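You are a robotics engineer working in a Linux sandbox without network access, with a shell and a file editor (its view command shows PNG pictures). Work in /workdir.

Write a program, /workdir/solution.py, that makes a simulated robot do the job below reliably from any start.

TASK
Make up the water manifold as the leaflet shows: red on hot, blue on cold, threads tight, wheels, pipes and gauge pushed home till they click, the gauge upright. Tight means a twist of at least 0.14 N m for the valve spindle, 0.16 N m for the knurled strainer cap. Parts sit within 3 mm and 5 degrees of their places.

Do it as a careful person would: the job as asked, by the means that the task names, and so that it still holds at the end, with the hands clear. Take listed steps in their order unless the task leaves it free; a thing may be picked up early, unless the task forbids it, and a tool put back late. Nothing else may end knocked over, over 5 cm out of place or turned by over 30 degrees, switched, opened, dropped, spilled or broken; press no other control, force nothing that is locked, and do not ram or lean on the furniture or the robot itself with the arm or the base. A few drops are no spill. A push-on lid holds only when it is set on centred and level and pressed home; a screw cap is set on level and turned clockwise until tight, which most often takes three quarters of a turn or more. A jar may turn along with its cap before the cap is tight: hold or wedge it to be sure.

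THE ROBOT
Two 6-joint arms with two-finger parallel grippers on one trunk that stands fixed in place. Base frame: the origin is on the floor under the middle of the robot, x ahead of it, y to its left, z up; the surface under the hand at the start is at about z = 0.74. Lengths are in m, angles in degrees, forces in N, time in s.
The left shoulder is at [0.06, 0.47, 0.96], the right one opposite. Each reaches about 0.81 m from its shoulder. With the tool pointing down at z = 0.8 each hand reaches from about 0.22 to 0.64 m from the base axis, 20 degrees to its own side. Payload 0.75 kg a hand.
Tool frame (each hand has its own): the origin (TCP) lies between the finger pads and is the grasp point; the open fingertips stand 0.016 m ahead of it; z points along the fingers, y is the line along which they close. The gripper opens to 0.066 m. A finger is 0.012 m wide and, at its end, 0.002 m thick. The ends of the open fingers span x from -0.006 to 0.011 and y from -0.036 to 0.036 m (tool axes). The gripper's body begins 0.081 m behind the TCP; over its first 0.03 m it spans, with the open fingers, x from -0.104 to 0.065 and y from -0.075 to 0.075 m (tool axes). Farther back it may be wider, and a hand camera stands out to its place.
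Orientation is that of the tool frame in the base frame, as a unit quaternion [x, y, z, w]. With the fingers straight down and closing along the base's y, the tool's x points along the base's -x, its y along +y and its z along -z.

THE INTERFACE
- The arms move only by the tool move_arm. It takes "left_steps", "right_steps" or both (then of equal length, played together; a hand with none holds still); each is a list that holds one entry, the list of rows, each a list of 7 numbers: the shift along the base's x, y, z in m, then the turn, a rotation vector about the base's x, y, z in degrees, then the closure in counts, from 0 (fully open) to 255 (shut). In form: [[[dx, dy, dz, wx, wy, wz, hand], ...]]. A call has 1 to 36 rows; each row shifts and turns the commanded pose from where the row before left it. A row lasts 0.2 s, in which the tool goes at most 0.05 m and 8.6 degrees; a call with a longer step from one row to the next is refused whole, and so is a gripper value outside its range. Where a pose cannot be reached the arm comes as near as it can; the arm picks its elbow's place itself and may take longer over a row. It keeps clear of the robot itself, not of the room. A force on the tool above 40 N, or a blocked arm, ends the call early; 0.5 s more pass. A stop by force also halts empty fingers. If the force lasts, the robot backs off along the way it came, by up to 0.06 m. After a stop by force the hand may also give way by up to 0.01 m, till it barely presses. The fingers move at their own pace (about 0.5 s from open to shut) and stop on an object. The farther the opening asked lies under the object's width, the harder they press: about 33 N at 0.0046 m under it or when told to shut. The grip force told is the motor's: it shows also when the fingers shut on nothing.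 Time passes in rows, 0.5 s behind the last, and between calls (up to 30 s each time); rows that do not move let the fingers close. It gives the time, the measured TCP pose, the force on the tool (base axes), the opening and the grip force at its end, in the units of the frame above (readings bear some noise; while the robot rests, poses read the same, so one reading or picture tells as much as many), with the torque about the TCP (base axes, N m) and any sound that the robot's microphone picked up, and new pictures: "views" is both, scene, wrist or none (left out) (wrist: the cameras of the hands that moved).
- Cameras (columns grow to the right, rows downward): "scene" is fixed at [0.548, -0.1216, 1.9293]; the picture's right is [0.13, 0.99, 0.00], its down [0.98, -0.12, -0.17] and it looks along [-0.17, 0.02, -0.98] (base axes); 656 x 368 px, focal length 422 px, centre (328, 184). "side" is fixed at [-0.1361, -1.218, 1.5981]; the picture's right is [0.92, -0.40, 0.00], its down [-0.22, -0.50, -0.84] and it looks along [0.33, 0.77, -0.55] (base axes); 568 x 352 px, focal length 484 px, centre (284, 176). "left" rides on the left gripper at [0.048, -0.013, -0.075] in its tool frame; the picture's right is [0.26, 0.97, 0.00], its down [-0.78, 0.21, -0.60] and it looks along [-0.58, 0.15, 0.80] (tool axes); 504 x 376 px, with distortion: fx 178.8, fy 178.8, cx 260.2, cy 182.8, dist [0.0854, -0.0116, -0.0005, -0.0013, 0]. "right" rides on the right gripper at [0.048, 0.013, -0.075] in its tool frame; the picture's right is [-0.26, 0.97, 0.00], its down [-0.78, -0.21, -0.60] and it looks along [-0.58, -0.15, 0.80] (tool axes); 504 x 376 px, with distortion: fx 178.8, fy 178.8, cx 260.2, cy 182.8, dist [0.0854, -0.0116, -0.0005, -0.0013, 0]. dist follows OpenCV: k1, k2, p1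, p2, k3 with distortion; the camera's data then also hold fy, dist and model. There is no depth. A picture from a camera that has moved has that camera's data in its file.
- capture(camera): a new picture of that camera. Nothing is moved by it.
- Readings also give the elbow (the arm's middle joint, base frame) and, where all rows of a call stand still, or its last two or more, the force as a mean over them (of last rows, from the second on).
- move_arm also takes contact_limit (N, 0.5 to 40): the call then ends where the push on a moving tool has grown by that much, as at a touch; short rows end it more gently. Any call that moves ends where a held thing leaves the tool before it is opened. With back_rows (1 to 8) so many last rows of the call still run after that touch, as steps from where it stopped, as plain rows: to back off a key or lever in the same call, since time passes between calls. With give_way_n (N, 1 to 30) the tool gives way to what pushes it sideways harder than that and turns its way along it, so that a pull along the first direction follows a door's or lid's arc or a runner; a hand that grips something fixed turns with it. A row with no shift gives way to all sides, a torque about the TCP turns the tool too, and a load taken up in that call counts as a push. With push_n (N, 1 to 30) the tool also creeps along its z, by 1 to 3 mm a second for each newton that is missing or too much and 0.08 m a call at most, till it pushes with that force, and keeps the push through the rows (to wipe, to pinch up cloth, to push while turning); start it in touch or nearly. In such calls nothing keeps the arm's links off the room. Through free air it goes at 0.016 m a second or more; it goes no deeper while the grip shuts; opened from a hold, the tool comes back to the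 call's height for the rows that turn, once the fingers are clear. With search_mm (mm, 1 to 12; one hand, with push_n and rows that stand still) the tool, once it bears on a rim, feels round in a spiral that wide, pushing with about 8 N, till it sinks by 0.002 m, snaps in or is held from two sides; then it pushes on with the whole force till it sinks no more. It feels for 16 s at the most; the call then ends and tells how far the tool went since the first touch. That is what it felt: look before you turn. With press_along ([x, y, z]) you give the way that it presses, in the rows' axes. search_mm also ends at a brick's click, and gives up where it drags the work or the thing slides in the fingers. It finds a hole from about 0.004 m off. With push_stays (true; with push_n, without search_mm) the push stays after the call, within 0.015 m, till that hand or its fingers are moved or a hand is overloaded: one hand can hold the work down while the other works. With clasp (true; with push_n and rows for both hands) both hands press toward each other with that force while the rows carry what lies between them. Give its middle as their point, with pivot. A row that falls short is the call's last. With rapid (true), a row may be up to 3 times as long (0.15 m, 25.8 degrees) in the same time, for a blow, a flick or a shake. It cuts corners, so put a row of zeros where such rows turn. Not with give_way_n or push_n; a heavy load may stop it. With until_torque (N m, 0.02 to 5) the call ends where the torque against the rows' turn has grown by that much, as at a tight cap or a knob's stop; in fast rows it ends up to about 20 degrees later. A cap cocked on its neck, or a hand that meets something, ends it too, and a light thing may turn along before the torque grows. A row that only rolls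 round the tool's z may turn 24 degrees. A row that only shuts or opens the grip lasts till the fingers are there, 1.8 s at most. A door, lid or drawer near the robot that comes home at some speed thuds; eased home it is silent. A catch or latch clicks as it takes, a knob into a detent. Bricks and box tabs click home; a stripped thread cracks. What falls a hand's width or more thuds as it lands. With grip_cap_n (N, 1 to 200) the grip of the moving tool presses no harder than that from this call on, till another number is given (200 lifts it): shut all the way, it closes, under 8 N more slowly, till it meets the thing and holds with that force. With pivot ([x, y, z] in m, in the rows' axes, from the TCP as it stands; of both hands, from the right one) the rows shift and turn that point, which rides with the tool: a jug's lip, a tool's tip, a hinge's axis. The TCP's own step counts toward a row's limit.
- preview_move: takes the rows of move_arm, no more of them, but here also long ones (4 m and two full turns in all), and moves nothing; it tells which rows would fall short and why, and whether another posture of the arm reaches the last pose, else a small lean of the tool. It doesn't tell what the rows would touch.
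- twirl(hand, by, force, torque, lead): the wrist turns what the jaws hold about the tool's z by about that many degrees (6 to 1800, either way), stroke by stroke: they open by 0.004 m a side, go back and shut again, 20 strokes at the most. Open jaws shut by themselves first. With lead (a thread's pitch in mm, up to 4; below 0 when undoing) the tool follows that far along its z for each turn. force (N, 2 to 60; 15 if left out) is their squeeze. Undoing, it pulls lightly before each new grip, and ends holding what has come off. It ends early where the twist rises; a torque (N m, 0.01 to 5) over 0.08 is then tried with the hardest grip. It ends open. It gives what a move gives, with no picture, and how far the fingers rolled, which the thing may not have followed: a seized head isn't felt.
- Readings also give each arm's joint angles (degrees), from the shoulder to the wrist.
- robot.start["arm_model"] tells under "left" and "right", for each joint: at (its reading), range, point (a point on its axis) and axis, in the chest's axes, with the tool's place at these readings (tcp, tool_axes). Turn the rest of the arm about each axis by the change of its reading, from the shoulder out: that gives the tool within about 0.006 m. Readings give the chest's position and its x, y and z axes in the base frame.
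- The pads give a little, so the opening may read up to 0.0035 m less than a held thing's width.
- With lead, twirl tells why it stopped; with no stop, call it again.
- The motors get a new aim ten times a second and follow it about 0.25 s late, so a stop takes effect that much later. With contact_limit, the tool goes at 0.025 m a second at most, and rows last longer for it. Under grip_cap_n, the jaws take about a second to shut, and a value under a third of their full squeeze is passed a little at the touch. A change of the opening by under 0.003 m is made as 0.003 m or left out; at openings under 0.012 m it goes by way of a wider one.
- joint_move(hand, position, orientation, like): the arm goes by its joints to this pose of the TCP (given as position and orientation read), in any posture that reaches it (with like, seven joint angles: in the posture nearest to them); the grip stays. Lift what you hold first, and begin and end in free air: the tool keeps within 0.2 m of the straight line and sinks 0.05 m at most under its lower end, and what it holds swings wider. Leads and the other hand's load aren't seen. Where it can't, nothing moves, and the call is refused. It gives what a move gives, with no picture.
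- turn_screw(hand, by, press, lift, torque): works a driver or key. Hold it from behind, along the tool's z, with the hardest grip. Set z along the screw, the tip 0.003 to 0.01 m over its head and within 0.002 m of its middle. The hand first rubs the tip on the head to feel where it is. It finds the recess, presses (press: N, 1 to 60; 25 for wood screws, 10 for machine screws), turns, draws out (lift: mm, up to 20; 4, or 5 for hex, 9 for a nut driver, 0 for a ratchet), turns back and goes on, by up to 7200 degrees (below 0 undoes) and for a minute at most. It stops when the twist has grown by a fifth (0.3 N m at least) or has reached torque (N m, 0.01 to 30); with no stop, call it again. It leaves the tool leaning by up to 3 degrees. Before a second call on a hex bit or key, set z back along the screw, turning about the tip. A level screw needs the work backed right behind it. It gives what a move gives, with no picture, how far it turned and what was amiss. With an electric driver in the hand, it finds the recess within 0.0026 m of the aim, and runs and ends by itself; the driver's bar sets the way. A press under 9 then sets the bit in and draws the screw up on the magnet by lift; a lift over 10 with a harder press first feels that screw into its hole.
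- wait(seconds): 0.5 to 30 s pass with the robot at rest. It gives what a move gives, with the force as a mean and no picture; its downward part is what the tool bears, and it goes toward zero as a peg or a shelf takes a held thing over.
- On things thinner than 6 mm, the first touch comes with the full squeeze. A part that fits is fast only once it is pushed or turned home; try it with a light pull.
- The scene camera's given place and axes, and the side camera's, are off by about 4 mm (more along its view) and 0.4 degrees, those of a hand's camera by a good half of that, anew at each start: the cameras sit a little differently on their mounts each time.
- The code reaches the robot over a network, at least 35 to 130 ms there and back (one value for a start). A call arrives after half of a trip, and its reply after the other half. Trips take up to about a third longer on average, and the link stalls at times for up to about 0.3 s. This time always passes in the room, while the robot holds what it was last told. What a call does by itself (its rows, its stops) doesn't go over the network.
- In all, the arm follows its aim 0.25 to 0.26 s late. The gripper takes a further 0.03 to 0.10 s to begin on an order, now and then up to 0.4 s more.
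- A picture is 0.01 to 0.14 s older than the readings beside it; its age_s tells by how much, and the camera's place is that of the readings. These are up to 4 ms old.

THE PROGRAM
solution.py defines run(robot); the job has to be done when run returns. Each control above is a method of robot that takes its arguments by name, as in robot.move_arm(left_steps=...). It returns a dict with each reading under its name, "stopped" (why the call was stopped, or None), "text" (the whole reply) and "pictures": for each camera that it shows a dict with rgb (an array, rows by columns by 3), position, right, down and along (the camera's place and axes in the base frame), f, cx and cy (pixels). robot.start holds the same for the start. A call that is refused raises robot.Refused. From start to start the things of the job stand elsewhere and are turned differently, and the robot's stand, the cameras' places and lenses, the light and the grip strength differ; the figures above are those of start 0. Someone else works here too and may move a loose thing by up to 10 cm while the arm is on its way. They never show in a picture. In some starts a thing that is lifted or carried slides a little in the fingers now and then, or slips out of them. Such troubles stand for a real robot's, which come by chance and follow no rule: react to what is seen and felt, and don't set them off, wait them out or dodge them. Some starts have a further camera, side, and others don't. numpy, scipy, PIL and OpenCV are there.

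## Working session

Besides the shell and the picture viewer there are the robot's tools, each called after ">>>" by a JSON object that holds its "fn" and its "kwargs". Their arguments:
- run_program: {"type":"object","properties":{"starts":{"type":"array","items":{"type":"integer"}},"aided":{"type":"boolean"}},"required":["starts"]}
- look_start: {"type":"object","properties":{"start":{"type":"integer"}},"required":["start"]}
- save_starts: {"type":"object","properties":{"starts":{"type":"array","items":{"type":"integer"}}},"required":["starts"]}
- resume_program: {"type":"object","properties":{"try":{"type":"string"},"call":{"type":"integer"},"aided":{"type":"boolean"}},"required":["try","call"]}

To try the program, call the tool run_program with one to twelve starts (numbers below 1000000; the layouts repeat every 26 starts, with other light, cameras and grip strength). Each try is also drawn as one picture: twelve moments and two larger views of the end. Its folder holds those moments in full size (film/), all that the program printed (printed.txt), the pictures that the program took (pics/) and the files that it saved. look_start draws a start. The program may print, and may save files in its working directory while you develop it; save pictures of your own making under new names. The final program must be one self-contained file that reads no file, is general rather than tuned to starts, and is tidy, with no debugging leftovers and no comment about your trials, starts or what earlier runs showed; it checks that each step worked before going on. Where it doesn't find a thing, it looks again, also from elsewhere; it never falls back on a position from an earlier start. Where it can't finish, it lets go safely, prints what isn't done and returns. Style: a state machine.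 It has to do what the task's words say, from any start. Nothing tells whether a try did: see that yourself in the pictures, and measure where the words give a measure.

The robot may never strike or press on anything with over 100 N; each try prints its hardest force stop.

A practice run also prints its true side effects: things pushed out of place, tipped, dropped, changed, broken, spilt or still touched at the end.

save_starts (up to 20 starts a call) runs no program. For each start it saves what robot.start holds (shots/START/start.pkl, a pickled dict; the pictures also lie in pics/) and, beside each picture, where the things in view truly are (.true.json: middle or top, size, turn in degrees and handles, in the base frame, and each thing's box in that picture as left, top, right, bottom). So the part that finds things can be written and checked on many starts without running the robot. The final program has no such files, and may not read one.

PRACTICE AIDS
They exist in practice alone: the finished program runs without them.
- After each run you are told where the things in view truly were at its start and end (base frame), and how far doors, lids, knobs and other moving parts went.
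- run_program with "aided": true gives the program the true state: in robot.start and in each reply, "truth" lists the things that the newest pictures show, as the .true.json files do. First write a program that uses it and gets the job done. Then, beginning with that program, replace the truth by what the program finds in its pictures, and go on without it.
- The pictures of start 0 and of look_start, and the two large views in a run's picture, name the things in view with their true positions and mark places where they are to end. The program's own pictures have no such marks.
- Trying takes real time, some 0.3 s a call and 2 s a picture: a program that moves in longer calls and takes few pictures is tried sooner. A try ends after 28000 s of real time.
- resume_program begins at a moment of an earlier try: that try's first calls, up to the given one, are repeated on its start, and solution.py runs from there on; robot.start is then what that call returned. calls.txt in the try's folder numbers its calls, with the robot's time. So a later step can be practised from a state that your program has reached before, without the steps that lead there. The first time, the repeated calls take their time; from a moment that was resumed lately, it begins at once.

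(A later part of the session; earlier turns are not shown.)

```bash
cd /workdir; cat src/m5_parts.py src/m6_find.py
```

```text
# ---------------------------------------------------------------- the parts and the leaflet's steps

SPINS = np.radians(np.arange(0, 360, 15))
PITCH = 2 * MM
DIAL_UPRIGHT = -90 * DEG


def pad_point(tip=8):
    """The point between the pads, in the tool frame, that lies this many mm from the fingertips."""
    return np.array([2.5, 0, 16 - tip]) * MM


class Waist:
    """Where the fingers can take a part: at height z, `tip` mm from their ends, up to a lean from its axis."""

    def __init__(self, z, width, tip=8, cost=0.0, lean=180, endwise=False):
        self.centre, self.width, self.pad = Z * z * MM, width * MM, pad_point(tip)
        self.cost, self.lean, self.endwise = cost, lean * DEG, endwise

    def grips(self, axes, costs):
        return Grips(Pose(self.centre - axes @ self.pad, axes), self.width, self.cost + costs)


class Grips:
    """Tool poses in a part's frame, the width that the fingers shut on, and what each pose costs."""

    def __init__(self, grasps, width, costs):
        self.grasps, self.width, self.costs = grasps, width, costs


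class Kind:
    """A sort of part.

    rests: (tilt, height of its middle, period of its yaw) for each way it can lie, the usual one first.
    waists: the first serves to fit it, at the given leans and rolls of the hand; the others only to move it.
    entry, home: how deep it goes before it needs a thread or a click, and how deep it ends.
    spins: the turns about its axis that look different.
    """

    def __init__(self, name, shape, rests, waists, leans, entry, home, fixing=None, paint=None, squeeze=200,
                 spins=(0,), rolls=(0, 180)):
        self.name, self.shape, self.rests, self.waists, self.waist = name, shape, rests, waists, waists[0]
        self.entry, self.home, self.fixing, self.squeeze = entry * MM, home * MM, fixing, squeeze
        self.spins = np.radians(spins)
        lean, roll, azimuth = lattice(np.radians(leans), np.radians(rolls), SPINS).T
        self.grips = self.waist.grips(tool_axes(azimuth, lean, roll), 1.0 * (roll != roll[0]))
        tints = sorted({s.tint for s in shape.solids if s.tint})
        cores = [np.vstack([s.core() for s in shape.solids if s.tint == tint]) for tint in tints]
        self.patches = [(paint if tint == 'paint' else tint, core[::1 + len(core) // 40])
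                        for tint, core in zip(tints, cores)]

    def resting(self, rest, places, yaws):
        return Pose(places + Z * rest[1] * MM, rot_z(yaws) @ rot_x(rest[0] * DEG)) @ Pose(-self.shape.middle)


SPINDLES = Kind('spindle', SPINDLE, [(90, 12, 360), (0, 23, 60)],
                [Waist(20, 25), Waist(21, 25, 5, 1.5), Waist(40, 6.8, 5, 3, lean=100), Waist(5, 17.8, 4, 4),
                 Waist(23, 45.5, 4, 3, endwise=True)],
                range(15, 66, 5), 6, 12.5, 'thread', spins=(0, -15, 15, 30))
WHEELS = {paint: Kind(f'{paint} wheel', WHEEL, [(0, 11, 45), (90, 18, 360)], [Waist(13, 36.5), Waist(15.5, 36.5, 5, 2)],
                      range(15, 56, 5), 9, 12.5, 'click', paint, spins=(0, -15, 15))
          for paint in ('red', 'blue')}
STRAINERS = Kind('strainer', STRAINER, [(0, 27.5, 0), (90, 11.5, 360)], [Waist(48, 22), Waist(38, 22)],
                 range(15, 51, 5), 29, 39.7, squeeze=20)
CAPS = Kind('cap', CAP, [(0, 13, 0), (90, 19.7, 360)], [Waist(17, 38.5), Waist(13, 38.5)],
            range(15, 51, 5), 9.5, 14.7, 'thread')
GAUGES = Kind('gauge', GAUGE, [(0, 22.5, 0), (90, 24.8, 360), (180, 22.5, 0)], [Waist(36, 48.6), Waist(39, 48.6, 6, 1.5)],
              range(15, 56, 5), 9, 14, 'click')
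PIPES = {paint: Kind(f'{paint} pipe', PIPE, [(90, 12, 360)], [Waist(94, 20), Waist(50, 15, 6, 1, lean=140)],
                     range(55, 91, 5), 14, 18, 'click', paint, rolls=(180,))
         for paint in ('red', 'blue')}
STEM_TOP, STRAINER_PROUD = 111.5, 104.5
COLLAR = {SPINDLES: 25.5 * MM, CAPS: 17 * MM, GAUGES: 36 * MM}


class Job:
    """One part to be fitted. Its seat is the mouth that the part goes into, in the manifold's frame."""

    def __init__(self, name, kind, mouth, axes=np.eye(3), after=None):
        self.name, self.kind, self.after = name, kind, after
        self.seat = Pose(np.array(mouth) * MM, axes)
        self.pose = None
        self.locked = self.done = False
        self.effort = 0

    def at(self, depth, spin=0.0):
        return self.seat @ Pose(-Z * np.asarray(depth)[..., None], rot_z(spin))


def leaflet_jobs(manifold):
    """The leaflet's steps. Within a step the middle of the bench comes first, so the hands work over bare seats."""
    valves = sorted(zip(range(1, 5), VALVE_Y, ('red', 'red', 'blue', 'blue')),
                    key=lambda valve: abs(manifold.apply(Y * valve[1] * MM)[1]))
    spindles = [Job(f'spindle {n}', SPINDLES, (0, y, BOSS_TOP)) for n, y, _ in valves]
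    wheels = [Job(f'{paint} wheel {n}', WHEELS[paint], (0, y, STEM_TOP), after=spindle)
              for (n, y, paint), spindle in zip(valves, spindles)]
    strainer = Job('strainer', STRAINERS, (0, STRAINER_Y, STRAINER_TOP))
    cap = Job('strainer cap', CAPS, (0, STRAINER_Y, STRAINER_PROUD), after=strainer)
    gauge = Job('gauge', GAUGES, (0, GAUGE_Y, BOSS_TOP))
    pipes = [Job(f'{paint} pipe {n}', PIPES[paint], (OUTLET_X, y, BAR_Z), TOWARD_ROBOT) for n, y, paint in valves]
    return spindles + wheels + [strainer, cap, gauge] + pipes


class Part:
    """A loose part. It is sure once a hand's camera has seen it from near."""

    def __init__(self, kind, pose, score, sure, failed_grips=()):
        self.kind, self.pose, self.score, self.sure = kind, pose, score, sure
        self.looked_from, self.failed_grips = [], list(failed_grips)

    @property
    def middle(self):
        return self.pose.apply(self.kind.shape.middle)


class Bench:
    """What is known to stand on the bench."""

    def __init__(self, calibration):
        self.calibration = calibration
        self.jobs = leaflet_jobs(calibration.manifold)
        self.board = None
        self.leaflet, self.rack, self.loose = [], [], []

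    @property
    def manifold(self):
        return self.calibration.manifold

    def assembly(self, without=None):
        fitted = [(job.kind.shape, self.manifold @ job.pose) for job in self.jobs if job.pose and job is not without]
        return [(MANIFOLD, self.manifold)] + fitted

    def things(self, without=None):
        loose = [(part.kind.shape, part.pose) for part in self.loose if part is not without]
        board = [(BOARD, self.board)] if self.board else []
        return self.assembly(without) + self.leaflet + self.rack + board + loose

    def dropped(self, places):
        """The places, brought down onto the table, the board or the manifold's plate."""
        height = np.zeros(places.shape[:-1])
        for pose, shape in ((self.manifold, MANIFOLD), (self.board, BOARD)):
            if pose:
                base, xy = shape.solids[0], pose.local(places)[..., :2]
                height[((xy > base.outline.min(0)) & (xy < base.outline.max(0))).all(-1)] = base.z1
        return places * [1, 1, 0] + Z * (TABLE_Z + height)[..., None]

    def wanted(self):
        return Counter(job.kind for job in self.jobs if not job.pose)

    def missing(self):
        """The kinds of which fewer parts are surely found than are still to be fitted."""
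        return self.wanted() - Counter(part.kind for part in self.loose if part.sure)

    def candidates(self, kind):
        """The loose parts of this kind that are best seen, as many as are wanted."""
        parts = [part for part in self.loose if part.kind is kind]
        return sorted(parts, key=lambda part: -part.score)[:self.wanted()[kind]]

    def lying_near(self, part, within):
        """The well-seen loose part of this one's kind that lies nearest to it, if there is one."""
        parts = [other for other in self.loose if other.kind is part.kind and other.score > 0.35
                 and norm(other.middle - part.middle) < within]
        return min(parts, key=lambda other: norm(other.middle - part.middle), default=None)

    def forecast(self, kind, without=None):
        """What will stand on the bench when the last part of this kind is due."""
        last = max(i for i, job in enumerate(self.jobs) if job.kind is kind)
        fitted = [(job.kind.shape, self.manifold @ job.at(job.kind.home)) for job in self.jobs[:last]]
        return self.things(without) + fitted

    def note(self, found):
        """Enters newly seen parts in place of what was known to lie there, unless that is the surer."""
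        for part in found:
            rivals = [old for old in self.loose if norm((old.middle - part.middle)[:2]) < 20 * MM]
            if part.sure or not any(old.sure or old.score > part.score for old in rivals):
                part.looked_from = [eye for old in rivals for eye in old.looked_from]
                part.failed_grips = [axes for old in rivals for axes in old.failed_grips]
                self.loose = [old for old in self.loose if old not in rivals] + [part]
# ---------------------------------------------------------------- finding things

UNKNOWN = 0.5
SURE, NEAR, FAR = 0.45, 0.24, 0.33


def ramp(x, low, high):
    return np.clip((x - low) / (high - low), 0, 1)


def cover(view, clouds, grow=0):
    """The pixels covered by the convex bodies that these clouds of points outline."""
    mask = np.zeros(view.rgb.shape[:2], np.uint8)
    for points in clouds:
        points = points[view.pose.local(points)[:, 2] > 8 * MM]
        if len(points) > 2:
            cv2.fillConvexPoly(mask, cv2.convexHull(np.round(view.project(points)).astype(np.int32)), 1)
    return cv2.dilate(mask, disc(grow)) > 0


def clouds_of(solids, pose):
    return [pose.apply(solid.corners(4)) for solid in solids]


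def bench_places(cell):
    return lattice(*(np.arange(low, high, cell) for low, high in zip(BENCH_LOW, BENCH_HIGH)), [TABLE_Z])


def tint_maps(view):
    """How much each pixel looks like each material, judged against the colour of the bench's wood."""
    red, green, blue = cv2.split(np.log(cv2.GaussianBlur(view.image, (0, 0), 0.6) + 8))
    places = bench_places(6 * MM)
    columns, rows = (np.unique(view.project(places[view.shows(places)]) // 4, axis=0).astype(int) * 4).T
    u, v = (c - np.median(c[rows, columns]) if len(rows) else c for c in (red - green, blue - green))
    maps = {'red': ramp(u, 0.2, 0.4) * ramp(v, -0.4, -0.2), 'blue': ramp(v, 0.38, 0.55),
            'brass': ramp(-u - v, 0.05, 0.15) * ramp(-v, -0.3, -0.15)}
    maps['steel'] = ramp(0.86 * v - 0.5 * u, 0.07, 0.2) * (1 - np.maximum.reduce(list(maps.values())))
    return maps


class Search:
    """Looks for loose parts in one view: by their colours first, then by their edges."""

    def __init__(self, view, bench):
        self.view, self.bench, self.others = view, bench, bench.assembly() + view.carried
        self.edges, self.tints = edge_maps(view, 1.0), tint_maps(view)
        known = clouds_of(MANIFOLD.solids[1:], bench.manifold)
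        for shape, pose in self.others[1:] + bench.leaflet:
            known += clouds_of(shape.solids, pose)
        if view.tool:
            known += [view.tool.apply((FINGER_SKIN + Y * view.opening / 2) * [1, sign, 1]) for sign in (1, -1)]
        hidden = cover(view, known, 1)
        hidden[[0, -1]] = hidden[:, [0, -1]] = True
        self.tints['steel'][cover(view, clouds_of(MANIFOLD.solids[:1], bench.manifold), 1)] = UNKNOWN
        for tint in self.tints.values():
            tint[hidden] = UNKNOWN

    def colour(self, kind, poses):
        shares = [self.view.lookup(self.tints[tint], poses.apply(points)).mean(-1) for tint, points in kind.patches]
        return np.prod(shares, 0) ** (1 / len(shares))

    def seeds(self, kind, rest, places):
        """The few poses at these places whose colours match best, and stand out from what is around them."""
        tinted, up = np.maximum.reduce([self.tints[tint] for tint, _ in kind.patches]), Z * rest[1] * MM
        places = places[self.view.lookup(cv2.dilate(tinted, disc(4)), places + up) > UNKNOWN + 0.1]
        yaws = np.radians(np.arange(0, 360 if rest[0] == 90 else 1, 10 if kind.shape is PIPE else 20))
        scores = np.array([self.colour(kind, kind.resting(rest, places, yaw)) for yaw in yaws])
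        halo = raised(polygon(12, np.abs(kind.shape.corners[:, 0]).max() + 14 * MM), 0)
        around = self.view.lookup(tinted, (places + up)[:, None] + halo).mean(1)
        rank, found = (scores.max(0) > UNKNOWN + 0.03) * (scores.max(0) - 0.7 * around), []
        while len(rank) and rank.max() > 0.2 and len(found) < (10 if kind.shape is SPINDLE else 5):
            k = rank.argmax()
            found.append(kind.resting(rest, places[k], yaws[scores[:, k].argmax()]))
            rank[np.linalg.norm(places - places[k], axis=1) < 0.02] = 0
        return found

    def refine(self, kind, pose, reach, turns):
        """The part that matches best within that reach of the pose and at these turns from it."""
        view, shape, middle = self.view, kind.shape, pose.apply(kind.shape.middle)
        distance = norm(middle - view.pose.p)
        steps = np.linspace(-reach, reach, 2 * int(reach * view.focal[0] / distance) + 3)
        poses = [pose.turned(rot_z(turn * DEG), middle) for turn in turns]
        found = Part(kind, pose, 0.0, False)
        for start in likeliest(view, self.edges, shape, poses, lattice(steps, steps, [0]), self.others,
                               lambda moved: 0.5 * self.colour(kind, moved), 2 + len(poses) // 9):
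            doubt = doubt_of([3, 3, 1.5 if shape is PIPE else 0.7], [0.7, 0.7, 6])
            fit = fit_edges([view], shape, start, doubt, (2, 1.5, 1, 1), self.others)
            share = min(1.0, fit.count / (0.6 * len(shape.edges(start.local(view.pose.p)))))
            score = fit.score * np.sqrt(self.colour(kind, fit.pose) * share)
            if score > found.score:
                whole = view.framed(fit.pose.apply(shape.corners)).mean() > 0.95
                found = Part(kind, fit.pose, float(score), score > SURE and distance < NEAR and whole)
        return found

    def turns(self, kind, pose):
        if abs(pose.axis[2]) > 0.7:
            return kind.spins / DEG
        if kind.shape is PIPE:
            return [-5, 0, 5, 175, 180, 185]
        return range(0, 360, 20 if self.view.tool else 30)

    def plain(self, part):
        """Whether the part would show well in this view."""
        others = self.others + [(other.kind.shape, other.pose) for other in self.bench.loose
                                if other.sure and other is not part]
        points = part.pose.apply(np.vstack([points for _, points in part.kind.patches]))
        return norm(part.middle - self.view.pose.p) < NEAR and self.view.shows(points, others).mean() > 0.8

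    def parts(self, kinds, least, tumbled):
        places, known = bench_places(4 * MM), [part for part in self.bench.loose if part.kind in kinds]
        if self.view.tool:
            places = places[np.linalg.norm(places - self.view.pose.p, axis=1) < FAR]
            known = [part for part in known if norm(part.middle - self.view.pose.p) < FAR]
        places = self.bench.dropped(places[self.view.framed(places)])
        seeds = [(part.kind, part.pose) for part in known]
        for kind in kinds:
            for rest in kind.rests if tumbled else kind.rests[:1]:
                seeds += [(kind, seed) for seed in self.seeds(kind, rest, places)]
        found = [self.refine(kind, seed, 6 * MM, self.turns(kind, seed)) for kind, seed in seeds]
        kept, taken = [], np.zeros(self.view.rgb.shape[:2], bool)
        for part in sorted(found, key=lambda p: -p.score):
            own = cover(self.view, clouds_of(part.kind.shape.solids, part.pose))
            if part.score > least and own.any() and taken[own].mean() < 0.45:
                kept.append(part)
                taken |= own
        return kept


def find_board(view, manifold):
    """The drilled board's pose from the overhead picture: its dark holes first, then its edges."""
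    places = bench_places(3 * MM)
    holes = places[:, None] + np.array([s.frame.p + Z * s.z1 for s in BOARD.solids[1:]]) @ manifold.R.T
    grey = cv2.blur(cv2.cvtColor(view.rgb, cv2.COLOR_RGB2GRAY), (3, 3))
    darkness = view.lookup(1 - grey / (cv2.medianBlur(grey, 15) + 1.0), holes)
    pose = Pose(places[np.clip(darkness, 0, 0.4).sum(1).argmax()], manifold.R)
    fit = fit_edges([view], BOARD, pose, doubt_of([5, 5, 0.1], [0.1, 0.1, 2]))
    return fit.pose if fit.score > 0.2 else None


def find_leaflet(view, manifold):
    """A wedge that holds the leaflet, which stands behind the manifold and leans away from it."""
    plan = Plan(view, TABLE_Z, (manifold.p[0] + 0.05, BENCH_LOW[1] + 0.1), (1.0, BENCH_HIGH[1]), 3 * MM)
    paper = plan.view_of(tint_maps(view)['steel']) > 0.3
    paper = cv2.morphologyEx(paper.astype(np.uint8), cv2.MORPH_OPEN, disc(2))
    paper = cv2.morphologyEx(cv2.morphologyEx(paper, cv2.MORPH_CLOSE, disc(3)), cv2.MORPH_OPEN, disc(11))
    for sheet in sorted(plan.blobs(paper > 0, 0.008), key=lambda blob: norm(blob.mean(0) - manifold.p))[:1]:
        hull = sheet[ConvexHull(sheet[:, :2]).vertices]
        sides = np.roll(hull, -1, 0) - hull
        foot = sides[np.argmax(-sides[:, 1] * (np.abs(sides[:, 0]) < 0.6 * np.abs(sides[:, 1])))]
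        axes = rot_z(heading(foot) + np.pi / 2)
        low, high = (hull @ axes).min(0), (hull @ axes).max(0)
        wedge = Solid(0, (high[1] - low[1]) / MM, np.array([[0., 0], [130, -265], [200, 0]]), axes=ALONG_BAR)
        return [(Shape([wedge], 500), Pose(axes @ low, axes))]
    return []


def find_held(view, kind, expected, others):
    """The fit of a part in the fingers, where it may have slid or pivoted."""
    tool, shape, maps = view.tool, kind.shape, edge_maps(view, 1.2)
    pad = tool.apply(pad_point())
    poses = [(expected @ Pose(R=rot_z(spin))).turned(to_matrix(tool.R[:, 1] * pivot * DEG), pad)
             for spin in kind.spins for pivot in range(-30, 31, 6)]
    shifts = lattice(np.arange(-12, 13, 1.5), [0], np.arange(-12, 13, 1.5)) * MM @ tool.R.T
    starts = likeliest(view, maps, shape, poses, shifts, others,
                       lambda moved: -5 * np.linalg.norm(moved.p - expected.p, axis=1))
    doubt = doubt_of([2, 2, 2], [3, 4, 3], tool.R)
    kept = fit_edges([view], shape, expected, doubt, (3, 2, 1.5, 1, 1, 1), others)
    slid = max((fit_edges([view], shape, start, doubt, (2, 1.5, 1, 1), others) for start in starts),
               key=lambda fit: fit.score, default=kept)
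    return slid if slid.score > kept.score + 0.06 else kept


def steadied(pose, gripped, shape, eye):
    """A picture tells least along its line of sight; there the part is taken to stand where it was gripped."""
    middle = pose.apply(shape.middle)
    sight, weight = unit(middle - eye), np.linalg.inv(doubt_of([0.6, 0.6, 2], 1, pose.R)[:3, :3])
    shift = sight @ weight @ (gripped.apply(shape.middle) - middle) / (sight @ weight @ sight + (1.5 * MM) ** -2)
    return pose.shifted(sight * np.clip(shift, -2.5 * MM, 2.5 * MM))


def find_seated(view, job, manifold, others):
    """The fit of the job's part in its seat, at whatever depth it stands."""
    kind, seat = job.kind, manifold @ job.seat
    poses = [manifold @ job.pose @ Pose(R=rot_z(spin)) for spin in kind.spins]
    shifts = np.arange(-8, 8.1, 1)[:, None] * MM * seat.axis
    starts = likeliest(view, edge_maps(view, 1.0), kind.shape, poses, shifts, others, lambda moved: 0)
    doubt = doubt_of([1, 1, 3], [1.5, 1.5, 6], seat.R)
    return max((fit_edges([view], kind.shape, start, doubt, (2, 1.5, 1, 1), others) for start in starts),
               key=lambda fit: fit.score, default=Fit(None))


def dial_marks():
    """Points on the needle, and on all that is printed on the dial, in the gauge's frame."""
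    rays = np.array([[np.cos(a), np.sin(a)] for a in np.radians([225, 157.5, 90, 22.5, -45])])
    needle = np.arange(2, 17)[:, None] * rays[0]
    ticks = np.vstack([r * rays for r in (17.5, 18.2, 19, 19.7, 20.4)])
    figures = np.vstack([11.7 * rays + shift for shift in polygon(4, 1.2)] + [lattice(range(-5, 6, 2), [-14])])
    return raised(needle, 45.1) * MM, raised(np.vstack([needle, ticks, figures]), 45.1) * MM


def read_dial(view, pose):
    """The gauge's pose, spun about its axis till the print on its dial matches; None if that is not clear."""
    needle, marks = dial_marks()
    red, green, _ = cv2.split(np.log(cv2.GaussianBlur(view.image, (0, 0), 0.6) + 8))
    tries = lattice(np.arange(0, 360, 1.0), *[np.arange(-1.5, 1.6, 0.5)] * 2, [0])
    poses = pose @ Pose(tries[:, 1:] * MM, rot_z(tries[:, 0] * DEG))
    face = pose.apply(raised(np.vstack([polygon(24, r) for r in (6, 10, 14, 18)]), 45.1) * MM)
    if view.shows(face).mean() < 0.8:
        return None
    white = np.percentile(view.sample(view.project(face)[None], green), 70)
    ink, redness = np.clip(white - green, 0, 0.35), red - green
    scores = (view.sample(view.project(poses.apply(marks)), ink).mean(1)
              + 0.5 * view.sample(view.project(poses.apply(needle)), redness).mean(1))
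    best = scores.argmax()
    rival = scores[np.abs(wrap(tries[:, 0] - tries[best, 0], 360)) > 15].max()
    if scores[best] - rival < 0.2 * (scores[best] - np.median(scores)):
        return None
    return Pose(pose.p, poses.R[best])
```

```bash
cd /workdir; cat src/m7_plan.py
```

```text
# ---------------------------------------------------------------- planning

HAND_CAMERA = np.array([48, 0, -75]) * MM
CLEAR_SIGHT = unit([-0.3, 0, 1])
LEAST_SLACK = np.array([0, -2]) * MM
STAGE = np.array([0.34, 0, TABLE_Z])
STAND = Shape([Solid(0, 830, rectangle(-200, 205, -620, 620))] + [Solid(0, 1000, 75, (60, y, 0)) for y in (-470, 470)],
              500)


class Terrain:
    """The height of whatever stands on the bench, grown by several margins to tell clearances quickly."""

    CELL, LOW, SIZE = 2 * MM, np.array([0.0, -0.9]), np.array([500, 900])
    MARGINS = np.array([0, 2, 4, 8, 14, 24], np.float32) * MM

    def __init__(self, things):
        top = np.full(self.SIZE, TABLE_Z, np.float32)
        for shape, pose in things + [(STAND, Pose())]:
            for solid, planes in zip(shape.solids, shape.planes):
                self.add(top, pose.apply(solid.corners()), planes[:, :3] @ pose.R.T, planes[:, 3], pose.p)
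        self.levels = np.stack([cv2.dilate(top, disc(round(m / self.CELL))) for m in self.MARGINS], -1)

    def cells(self, points):
        return np.clip(np.round((points[..., :2] - self.LOW) / self.CELL).astype(int), 0, self.SIZE - 1)

    def add(self, top, corners, normals, offsets, origin):
        (i0, j0), (i1, j1) = self.cells(corners.min(0)), self.cells(corners.max(0)) + 1
        places = self.LOW + lattice(np.arange(i0, i1), np.arange(j0, j1)) * self.CELL
        slope = np.where(np.abs(normals[:, 2]) < 1e-6, 1e-6, normals[:, 2])
        z = (offsets + 0.4 * MM + normals @ origin - places @ normals[:, :2].T) / slope
        roof, floor = z[:, slope > 0].min(1), z[:, slope < 0].max(1)
        patch = top[i0:i1, j0:j1]
        np.maximum(patch, np.where(roof > floor, roof, 0).reshape(patch.shape), out=patch, casting='unsafe')

    def clearance(self, points):
        cells = self.cells(points)
        above = points[..., 2:].astype(np.float32) - self.levels[cells[..., 0], cells[..., 1]]
        return np.minimum(above, self.MARGINS).max(-1)

    def slack(self, tools, opening, every=1):
        """How much more room than they need the fingertips have, and the rest of the hand."""
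        points, need = (a[::every] for a in hand_points(opening))
        spare = self.clearance(tools.apply(points)) - need
        tips = points[:, 2] > -8 * MM
        return spare[..., tips].min(-1), spare[..., ~tips].min(-1)


def strain(q):
    """The cost of a posture: a straight elbow or wrist and joints near their ends make the arm imprecise."""
    q = np.degrees(q)
    room = (np.minimum(q - np.degrees(JOINT_MIN), np.degrees(JOINT_MAX) - q) * [1, 3, 1, 1, 1, 1]).min(-1)
    cost = sum(np.maximum(short, 0) ** 2 for short in (
        (58 - q[..., 2]) / 13, (26 - np.abs(q[..., 4])) / 7, (14 - room) / 4,
        (np.abs(q[..., 4]) - 85) / 10, (np.abs(q[..., 3]) - 100) / 50, (q[..., 2] - 150) / 8))
    bad = np.isnan(cost) | (q[..., 2] < 28) | (np.abs(q[..., 4]) < 9) | (room < 6)
    return np.where(bad, np.inf, cost)


def reach_cost(side, sweeps):
    """For each row of tool poses: the strain of going through them, and the posture to begin in."""
    q = postures(side, sweeps)
    jump = np.abs(np.diff(q, axis=-3)).max((-3, -1), initial=0)
    cost = np.where(jump < 45 * DEG, strain(q).max(-2), np.inf)
    return cost.min(-1), np.where(cost[..., :1] <= cost[..., 1:], q[..., 0, 0, :], q[..., 0, 1, :])


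def room_cost(terrain, sweeps, opening):
    """For each row of tool poses: the cost of how near the hand comes to things."""
    spare = np.ones((2, len(sweeps.p)))
    for every, step in lattice([11, 1], np.arange(sweeps.p.shape[1])[::-1]):
        free = np.flatnonzero((spare > LEAST_SLACK[:, None]).all(0))
        for k in np.array_split(free, len(free) // (300 * every) + 1):
            spare[:, k] = np.minimum(spare[:, k], terrain.slack(sweeps[k, step], opening, every))
    tips, rest = np.maximum(spare, LEAST_SLACK[:, None])
    cost = 2 * np.exp(-tips / (2 * MM)) + 6 * np.exp(-rest / (5 * MM)) + 12 * (rest < 0)
    return np.where((spare > LEAST_SLACK[:, None]).all(0), cost, np.inf)


def sweep_cost(side, sweeps, terrain, opening):
    cost, q = reach_cost(side, sweeps)
    possible = np.isfinite(cost)
    cost[possible] += room_cost(terrain, sweeps[possible], opening)
    return cost, q


def slant_cost(tools):
    """The cost of a hand that leans far, or has one finger lower than the other."""
    lean, tilt = angle_between(tools.axis, -Z) / DEG, np.arcsin(np.minimum(np.abs(tools.R[..., 2, 1]), 1)) / DEG
    return np.where((lean < 72) & (tilt < 51), (np.maximum(lean - 35, 0) / 20) ** 2 + (tilt / 25) ** 2, np.inf)


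def way_back(tools):
    """The way up that keeps a gripped thing midway between the fingers."""
    across = tools.R[..., 1]
    return unit(Z - across * across[..., 2:])


def approach(tools):
    """The way down to each tool pose: from where the camera has a good view, just above it, and there."""
    up = way_back(tools)
    return stack([tools.shifted(0.035 * (up - tools.axis)), tools.shifted(0.025 * up), tools], tools.p.ndim - 1)


def widened(width, margin):
    return min(width + margin, MAX_OPENING)


class Choice:
    """A planned use of one arm: its cost, the posture to begin in, and what else belongs to it."""

    def __init__(self, cost=np.inf, side=None, q=None, **details):
        self.cost, self.side, self.q = float(cost), side, q
        self.__dict__.update(details)

    def __bool__(self):
        return bool(np.isfinite(self.cost))


def cheapest(choices):
    return min(choices, key=lambda choice: choice.cost, default=Choice())


def free_grips(part, skewed):
    """Grips from all round that serve to move a part; a skewed one turns it square as the fingers shut."""
    steps = (6, 3, 9) if skewed else (15, 10, 90)
    azimuth, lean, roll = np.radians(lattice(*map(range, (0, 0, 0), (360, 61, 360), steps))).T
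    axes = part.pose.R.T @ tool_axes(azimuth, lean)
    axes = axes @ rot_z(heading(axes[:, 2]) + roll)
    for waist in part.kind.waists:
        skew = np.abs(np.degrees(angle_between(axes[..., 1], Z)) % 180 - 90)
        skew = 90 - skew if waist.endwise else skew
        k = (skew < (21 if skewed else 6)) & (angle_between(axes[..., 2], -Z) <= waist.lean)
        if k.any():
            yield waist.grips(axes[k], (skew[k] / 12) ** 2)


def squared(place):
    """Where a part at this place between the fingers ends up when they shut on it."""
    axis = place.axis
    return place.turned(shortest_turn(axis, axis * ([1, 0, 1] if abs(axis[1]) < 0.7 else Y)), pad_point(6))


def plan_picks(side, part, grips, terrain, onward=0.0, count=1):
    """The best few of these grips on the part, each with the opening to come in with."""
    tools = part.pose @ grips.grasps
    sweeps = approach(tools)
    cost, q = reach_cost(side, sweeps)
    cost += slant_cost(tools) + grips.costs + onward
    for axes in part.failed_grips:
        cost += 8 * np.exp(-((tools.R - axes) ** 2).sum((1, 2)) / 0.4)
    room, openings = np.full(len(cost), np.inf), np.zeros(len(cost))
    for margin, extra in ((18 * MM, 0), (10 * MM, 2)):
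        k = np.flatnonzero(np.isfinite(cost) & (room > 2 + extra))
        tried = room_cost(terrain, sweeps[k], widened(grips.width, margin)) + extra
        openings[k[tried < room[k]]] = widened(grips.width, margin)
        room[k] = np.minimum(room[k], tried)
    cost += room
    return [Choice(cost[k], side, q[k], part=part, grasp=grips.grasps[k], width=grips.width, opening=openings[k])
            for k in np.argsort(cost)[:count] if np.isfinite(cost[k])]


def seating_costs(side, job, manifold, terrain, grasps):
    """For each grip and each spin of the part: the cost of taking it into its seat, and the posture above it."""
    kind = job.kind
    depths = np.array([-0.03, 0, kind.home if kind.fixing == 'click' else kind.entry + 2 * MM])
    sweeps = manifold @ job.at(depths, SPINS[:, None]) @ grasps[:, None, None]
    flat = Pose(sweeps.p.reshape(-1, 3, 3), sweeps.R.reshape(-1, 3, 3, 3))
    cost, q = sweep_cost(side, flat, terrain, widened(kind.waist.width, 12 * MM))
    return (cost + slant_cost(flat[:, 0])).reshape(-1, len(SPINS)), q.reshape(-1, len(SPINS), 6)


def spin_costs(kind):
    askew = np.abs(wrap(SPINS - DIAL_UPRIGHT))
    return (2 * (askew > 0.01) + askew) * (kind is GAUGES)


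def fitting_costs(side, job, manifold, terrain):
    """The cost of fitting the part with each of the grips that serve for that."""
    n = len(SPINS)
    table = seating_costs(side, job, manifold, terrain, job.kind.grips.grasps[::n])[0]
    return 1.5 * (table[:, (np.arange(n)[:, None] + np.arange(n)) % n] + spin_costs(job.kind)).min(2).ravel()


def plan_direct(part, terrain, fitting):
    """The best grip that takes a part from where it lies into its seat."""
    best = cheapest(pick for side in SIDES for pick in plan_picks(side, part, part.kind.grips, terrain, fitting[side]))
    best.direct = True
    return best


def bare_radius(terrain, spots, most, height):
    """How far round each spot on the table nothing stands that high."""
    rings = np.arange(0, most, 5 * MM)
    around = spots[:, None, None] + np.array([raised(polygon(32, r), height) for r in rings])
    return np.minimum.accumulate(terrain.clearance(around).min(2) > 0, axis=1).sum(1) * 5 * MM


def staging_poses(kind, terrain, fitting, tumbled):
    """Ways to lay a part on a free spot within both arms' reach, and the cost of fitting it from there."""
    spots = STAGE + lattice(np.arange(-0.04, 0.1, 0.02), np.arange(-0.24, 0.25, 0.02), [0])
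    size = np.linalg.norm(kind.shape.corners - kind.shape.middle, axis=1).max()
    rank, chosen = np.linalg.norm(spots - STAGE, axis=1) - 8 * bare_radius(terrain, spots, size + 0.05, 1 * MM), []
    for _ in range(6):
        chosen.append(spots[rank.argmin()])
        rank[np.linalg.norm(spots - chosen[-1], axis=1) < 0.05] += 0.2
    rests = kind.rests if tumbled else kind.rests[:1]
    poses = [kind.resting(rest, np.repeat(chosen, len(SPINS), 0), np.tile(SPINS, len(chosen))) for rest in rests]
    poses = Pose(np.vstack([pose.p for pose in poses]), np.vstack([pose.R for pose in poses]))
    onward = np.full(len(poses.p), 40.0)
    for side in SIDES:
        k = np.flatnonzero(np.isfinite(fitting[side]))
        tools = poses[:, None] @ kind.grips.grasps[k]
        cost = reach_cost(side, tools[:, :, None])[0] + slant_cost(tools) + kind.grips.costs[k] + fitting[side][k]
        onward = np.minimum(onward, cost.min(1, initial=np.inf))
    return poses, onward + np.tile(np.repeat(0.2 * np.arange(len(chosen)), len(SPINS)), len(rests))


def plan_laying(side, kind, place, width, terrain, fitting, staging, tip=0):
    """The best pose to lay a part in that is held at this place in the fingers.

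    With tip, the part is let go that many degrees off its rest, to fall the rest of the way.
    """
    poses, onward = staging
    tools = poses @ place.turned(rot_y(tip * DEG), pad_point()).inv()
    lowest = (tools @ place).apply(kind.shape.corners)[..., 2].min(1)
    tools = tools.shifted(Z * (TABLE_Z + (1.5 + abs(tip) / 15) * MM - lowest)[:, None])
    cost, q = sweep_cost(side, approach(tools), terrain, widened(width, 12 * MM))
    cost += slant_cost(tools) + (tip / 8) ** 2
    order = [k for k in np.argsort(cost + onward)[:5] if np.isfinite(cost[k])]
    return cheapest(Choice(cost[k] + min(40, plan_direct(Part(kind, poses[k], 1, True), terrain, fitting).cost), side,
                           q[k], pose=poses[k], let_go=(tools[k] @ place).shifted(-Z * 1.5 * MM)) for k in order)


def is_tumbled(kind, pose):
    return abs(angle_between(pose.axis, Z) / DEG - kind.rests[0][0]) > 30


def plan_relay(part, terrain, later, fitting, skewed):
    """The best grip that takes a part from where it lies to a pose from which it can be fitted later."""
    kind = part.kind
    staging = poses, onward = staging_poses(kind, later, fitting, is_tumbled(kind, part.pose))

    def roughly(pick):
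        tools = poses @ squared(pick.grasp.inv()).inv()
        return pick.cost + (reach_cost(pick.side, tools[:, None])[0] + slant_cost(tools) + onward).min()

    picks = [pick for grips in free_grips(part, skewed) for side in SIDES
             for pick in plan_picks(side, part, grips, terrain, count=40)]
    picks = sorted(picks, key=roughly)[:3]
    for pick in picks:
        laying = plan_laying(pick.side, kind, squared(pick.grasp.inv()), pick.width, later, fitting, staging)
        pick.cost, pick.direct = pick.cost + laying.cost + 3, False
    return cheapest(picks)


def ease(part, terrain):
    """How much room the hand has to spare in its best grip on the part; below zero where none fits."""
    best = -40 * MM
    for grips in free_grips(part, False):
        tools = part.pose @ grips.grasps
        for side in SIDES:
            k = np.isfinite(reach_cost(side, tools[:, None])[0] + slant_cost(tools))
            if k.any():
                tips, rest = terrain.slack(tools[k], widened(grips.width, 12 * MM), 3)
                best = max(best, np.minimum(4 * tips, rest).max() - grips.costs.min() * MM)
    return best


def shoves(part, terrain):
    """Ways to shove a low part along, the best first: the point touched, the move and where the part should end."""
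    skin = part.pose.apply(np.vstack([solid.corners(4) for solid in part.kind.shape.solids]))
    middle, foot, lying = part.middle, skin[:, 2].min(), abs(part.pose.axis[2]) < 0.7
    if skin[:, 2].max() - foot > 42 * MM:
        return []
    footprint = raised(polygon(12, part.kind.waist.width / 2), foot - middle[2])
    grounded, options = terrain.clearance(middle + footprint).min(), []
    for angle, aside, length in lattice(SPINS, np.array([0, -6, 6, -12, 12][:1 + 4 * lying]) * MM, [0.022, 0.045]):
        way, across = rot_z(angle).T[:2]
        band = skin[np.abs((skin - middle) @ across - aside) < 7.5 * MM]
        lever = way * ((middle - band) @ way).max(initial=0) - across * aside
        slant = wrap(heading(lever) - angle)
        turn = 2 * np.arctan(np.tan(slant / 2) * np.exp(length * norm(lever) / (lever @ lever + 0.012 ** 2))) - slant
        end = Part(part.kind, part.pose.turned(rot_z(turn), middle - lever).shifted(way * length), 1.0, False)
        track = np.linspace(middle, end.middle, 5)[:, None] + footprint
        if len(band) and abs(turn) < 60 * DEG and terrain.clearance(track).min() > grounded - 1 * MM:
            spot = np.r_[end.middle[:2], TABLE_Z]
            away = min(norm(spot - shoulder) for shoulder in SHOULDER.values())
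            merit = min(ease(end, terrain), 10 * MM) + 0.3 * (bare_radius(terrain, spot[None], 0.07, 0.01)[0] - away)
            options.append(Choice(-merit / MM, touch=np.r_[(middle - lever)[:2], foot], move=way * length, end=end))
    return sorted(options, key=lambda option: option.cost)


def plan_shove(side, place, options, terrain, crowded):
    """The best of these shoves for a pipe that is held as a stick, at this place in the fingers.

    terrain is the bench without the part to be shoved, crowded the bench with it.
    """
    azimuth, lean, spin = np.radians(lattice(range(0, 360, 30), range(0, 31, 10), range(0, 360, 15))).T
    axes = rot_z(azimuth) @ rot_y(lean) @ rot_z(spin - azimuth)
    body, best = np.vstack([solid.corners(6) for solid in PIPE.solids]) + Z * 3 * MM, Choice()
    for option in options:
        head_start = option.cost - options[0].cost
        if head_start > best.cost:
            break
        way = unit(option.move)
        start = Pose(option.touch + Z * 14 * MM - way * 16 * MM, axes) @ Pose(-Z * 6 * MM)
        move = option.move + way * 8 * MM
        sticks = stack([start.shifted(shift) for shift in (Z * 0.035, 0, move / 2, move)], 1)
        room = np.minimum(crowded.clearance(sticks[:, :2].apply(body)), terrain.clearance(sticks[:, 2:].apply(body)))
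        room = room.min((1, 2))
        k = np.flatnonzero(room > 1.9 * MM)
        cost, q = sweep_cost(side, sticks[k] @ place.inv(), crowded, 20 * MM)
        cost += head_start + 10 * np.exp(-room[k] / (3 * MM)) + (lean[k] / (20 * DEG)) ** 2
        best = cheapest([best] + [Choice(cost[i], side, q[i], start=start[k[i]], move=move, end=option.end)
                                  for i in np.argsort(cost)[:1]])
    return best


def stick_costs(bench, part):
    """For each arm and each grip on a pipe: the cost of shoving the part with it."""
    terrain, crowded = Terrain(bench.things(part)), Terrain(bench.things())
    grasps, options = PIPES['red'].grips.grasps, shoves(part, terrain)
    lean = angle_between(grasps.axis, -Z) / DEG
    return {side: np.where(lean < 68, (lean - 55) / 5, np.inf)
            + plan_shove(side, grasps[lean.argmin()].inv(), options, terrain, crowded).cost for side in SIDES}


def plan_fetch(bench, parts, fitting, direct=True):
    """Which of the parts to take and how: straight to its use if that is easy, else first to a better place."""
    places = [(part, Terrain(bench.things(part))) for part in parts]
    choices = [plan_direct(part, terrain, fitting) for part, terrain in places if direct and not must_be_righted(part)]
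    for skewed, limit in ((False, 9), (True, 20)):
        if cheapest(choices).cost > limit:
            choices += [plan_relay(part, terrain, Terrain(bench.forecast(part.kind, part)), fitting, skewed)
                        for part, terrain in places]
    return cheapest(choices)


def must_be_righted(part):
    """A gauge is stood up before it is fitted, so that its dial can be read."""
    return part.kind is GAUGES and is_tumbled(GAUGES, part.pose)


def pick_cost(part, things):
    terrain = Terrain(things)
    return cheapest(pick for grips in free_grips(part, False) for side in SIDES
                    for pick in plan_picks(side, part, grips, terrain)).cost


def gets_shut_in(bench, part):
    """Whether the parts that are fitted before this one will stand in the way of taking it."""
    x, y, _ = bench.manifold.local(part.middle) / MM
    if x < (-190 if part.kind.shape is PIPE else -90) or not -460 < y < 120:
        return False
    later = pick_cost(part, bench.forecast(part.kind, part))
    return later > 12 or later > pick_cost(part, bench.things(part)) + 4


def stroke_tools(centre, azimuths, lean, roll):
    axes = tool_axes(azimuths, lean, roll)
    return Pose(centre - axes @ pad_point(), axes)


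def plan_strokes(centre, width, terrain, spans):
    """The best arc for turning what stands upright at the centre; spans are clockwise, in degrees."""
    lean, roll, start = np.radians(lattice(range(0, 61, 5), (0, 180), range(0, 360, 10))).T
    choices = []
    for side in SIDES:
        for span in spans:
            along = np.radians(np.linspace(0, span, int(abs(span) / 20) + 2))
            arcs = stroke_tools(centre, start[:, None] - along, lean[:, None], roll[:, None])
            for margin, extra in ((20 * MM, 0), (13 * MM, 2)):
                cost, q = sweep_cost(side, arcs, terrain, widened(width, margin))
                cost += extra + 2 * (lean / (45 * DEG)) ** 2 + 0.3 * roll + 3 * (1 - span / spans[0])
                k = cost.argmin()
                choices.append(Choice(cost[k], side, q[k], lean=lean[k], roll=roll[k], start=start[k],
                                      span=span * DEG, opening=widened(width, margin)))
    return cheapest(choices)


def aimed(targets, axes, distances):
    """Tool poses whose camera sees the targets just past the fingertips."""
    return Pose(targets - (axes @ (HAND_CAMERA + distances[:, None] * CLEAR_SIGHT)[..., None])[..., 0], axes)


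def plan_view(target, slant, terrain, handicaps, used, load):
    """A posture that shows the target from near, at about this slant from above, and not from a used place.

    handicaps: for each arm that may serve, what it costs to use it. load: points of what the hand carries.
    """
    tries = lattice(np.radians(range(0, 360, 15)), np.radians([5, 20, 35, 50, 62]), np.radians([0, 90, 180, 270]),
                    [0.15, 0.18, 0.22])
    tools = aimed(target, tool_axes(*tries.T[:3]), tries[:, 3])
    eyes = tools.apply(HAND_CAMERA[None])[:, 0]
    sight = target + unit(eyes - target)[:, None] * np.arange(0.03, 0.14, 0.005)[:, None]
    taste = ((angle_between(eyes - target, Z) / DEG - slant) / 15) ** 2 + 25 * tries[:, 3]
    taste += 6 * np.exp(-np.maximum(terrain.clearance(sight).min(1), -10 * MM) / (8 * MM))
    taste[terrain.clearance(tools.apply(load)).min(1, initial=1) < 20 * MM] = np.inf
    for eye in used:
        taste += 8 * np.exp(-(np.linalg.norm(eyes - eye, axis=1) / 0.08) ** 2)
    choices = []
    for side, handicap in handicaps.items():
        cost, q = reach_cost(side, tools[:, None])
        near = np.argsort(cost + taste)[:200]
        cost = (cost + taste)[near] + room_cost(terrain, tools[near, None].shifted(-Z * 0.015), MAX_OPENING)
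        choices.append(Choice(cost.min() + handicap, side, q[near[cost.argmin()]]))
    return cheapest(choices)


def calibration_postures(side, manifold, terrain, count):
    """Postures as unlike each other as can be that all show the manifold; the first is the plainest."""
    tries = lattice(np.arange(-330, 1, 55) * MM, np.radians(range(-80, 81, 20)), np.radians([10, 25, 40, 55]),
                    np.radians(range(-120, 181, 60)), [0.17, 0.21])
    tools = aimed(manifold.apply(tries[:, :1] * Y + Z * 0.06), tool_axes(*tries.T[1:4]), tries[:, 4])
    cost, q = reach_cost(side, tools[:, None])
    safe = (cost < 3) & (tools.p[:, 2] > TABLE_Z + 0.125) & (tools.p[:, 0] < manifold.p[0] + 0.02)
    safe[safe] = np.isfinite(room_cost(terrain, tools[safe, None].shifted(-Z * 0.035), MAX_OPENING))
    tries, q, cost = tries[safe], q[safe], cost[safe]
    oddness = 10 * np.abs(tries[:, 0] + 0.165) + np.abs(tries[:, 3]) - 10 * tries[:, 4] + cost + np.abs(q[:, 3])
    chosen = [oddness.argmin()]
    while len(chosen) < count:
        apart = np.linalg.norm((q[:, None] - q[chosen]) * [2, 2, 2, 1, 1.5, 0.5], axis=2).min(1)
        chosen.append((apart - 0.1 * cost).argmax())
    return list(q[chosen])


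def parking(side):
    return inverse(side, Pose([0.22, 1.1 * SHOULDER[side][1], 1.03], tool_axes(0, 10 * DEG)), np.zeros(6))


def route(side, start, goal, terrain, opening, load):
    """Stations from one posture to another between which the hand and its load (points) keep clear."""
    lift = np.radians([0, -7, 4, 0, 0, 0])
    points, need = hand_points(opening)
    points, need = np.vstack([points[::2], load]), np.r_[need[::2], np.zeros(len(load))]

    def spare(q):
        return (terrain.clearance(forward(side, q).apply(points)) - need).min(-1)

    ends = spare(np.array([start, goal]))
    best = -np.inf, None
    for up, down in sorted(lattice(range(6), range(6)).tolist(), key=lambda k: sum(k) + 0.1 * abs(k[0] - k[1])):
        stations = [start + up * lift] * bool(up) + [goal + down * lift] * bool(down) + [goal]
        way = np.vstack([np.linspace(a, b, int(np.abs(b - a).max() / (2 * DEG)) + 3)
                         for a, b in zip([start] + stations, stations)])
        places = forward(side, way).p
        eased = [end - 3 * MM + 0.15 * np.linalg.norm(places - p, axis=1) for end, p in zip(ends, places[[0, -1]])]
        margin = (spare(way) - np.minimum(np.minimum(*eased), 18 * MM)).min()
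        if margin >= 0:
            return stations
        best = max(best, (margin, stations), key=lambda b: b[0])
    if best[0] < -12 * MM:
        raise Trouble(f'no free way for the {side} arm')
    return best[1]
```

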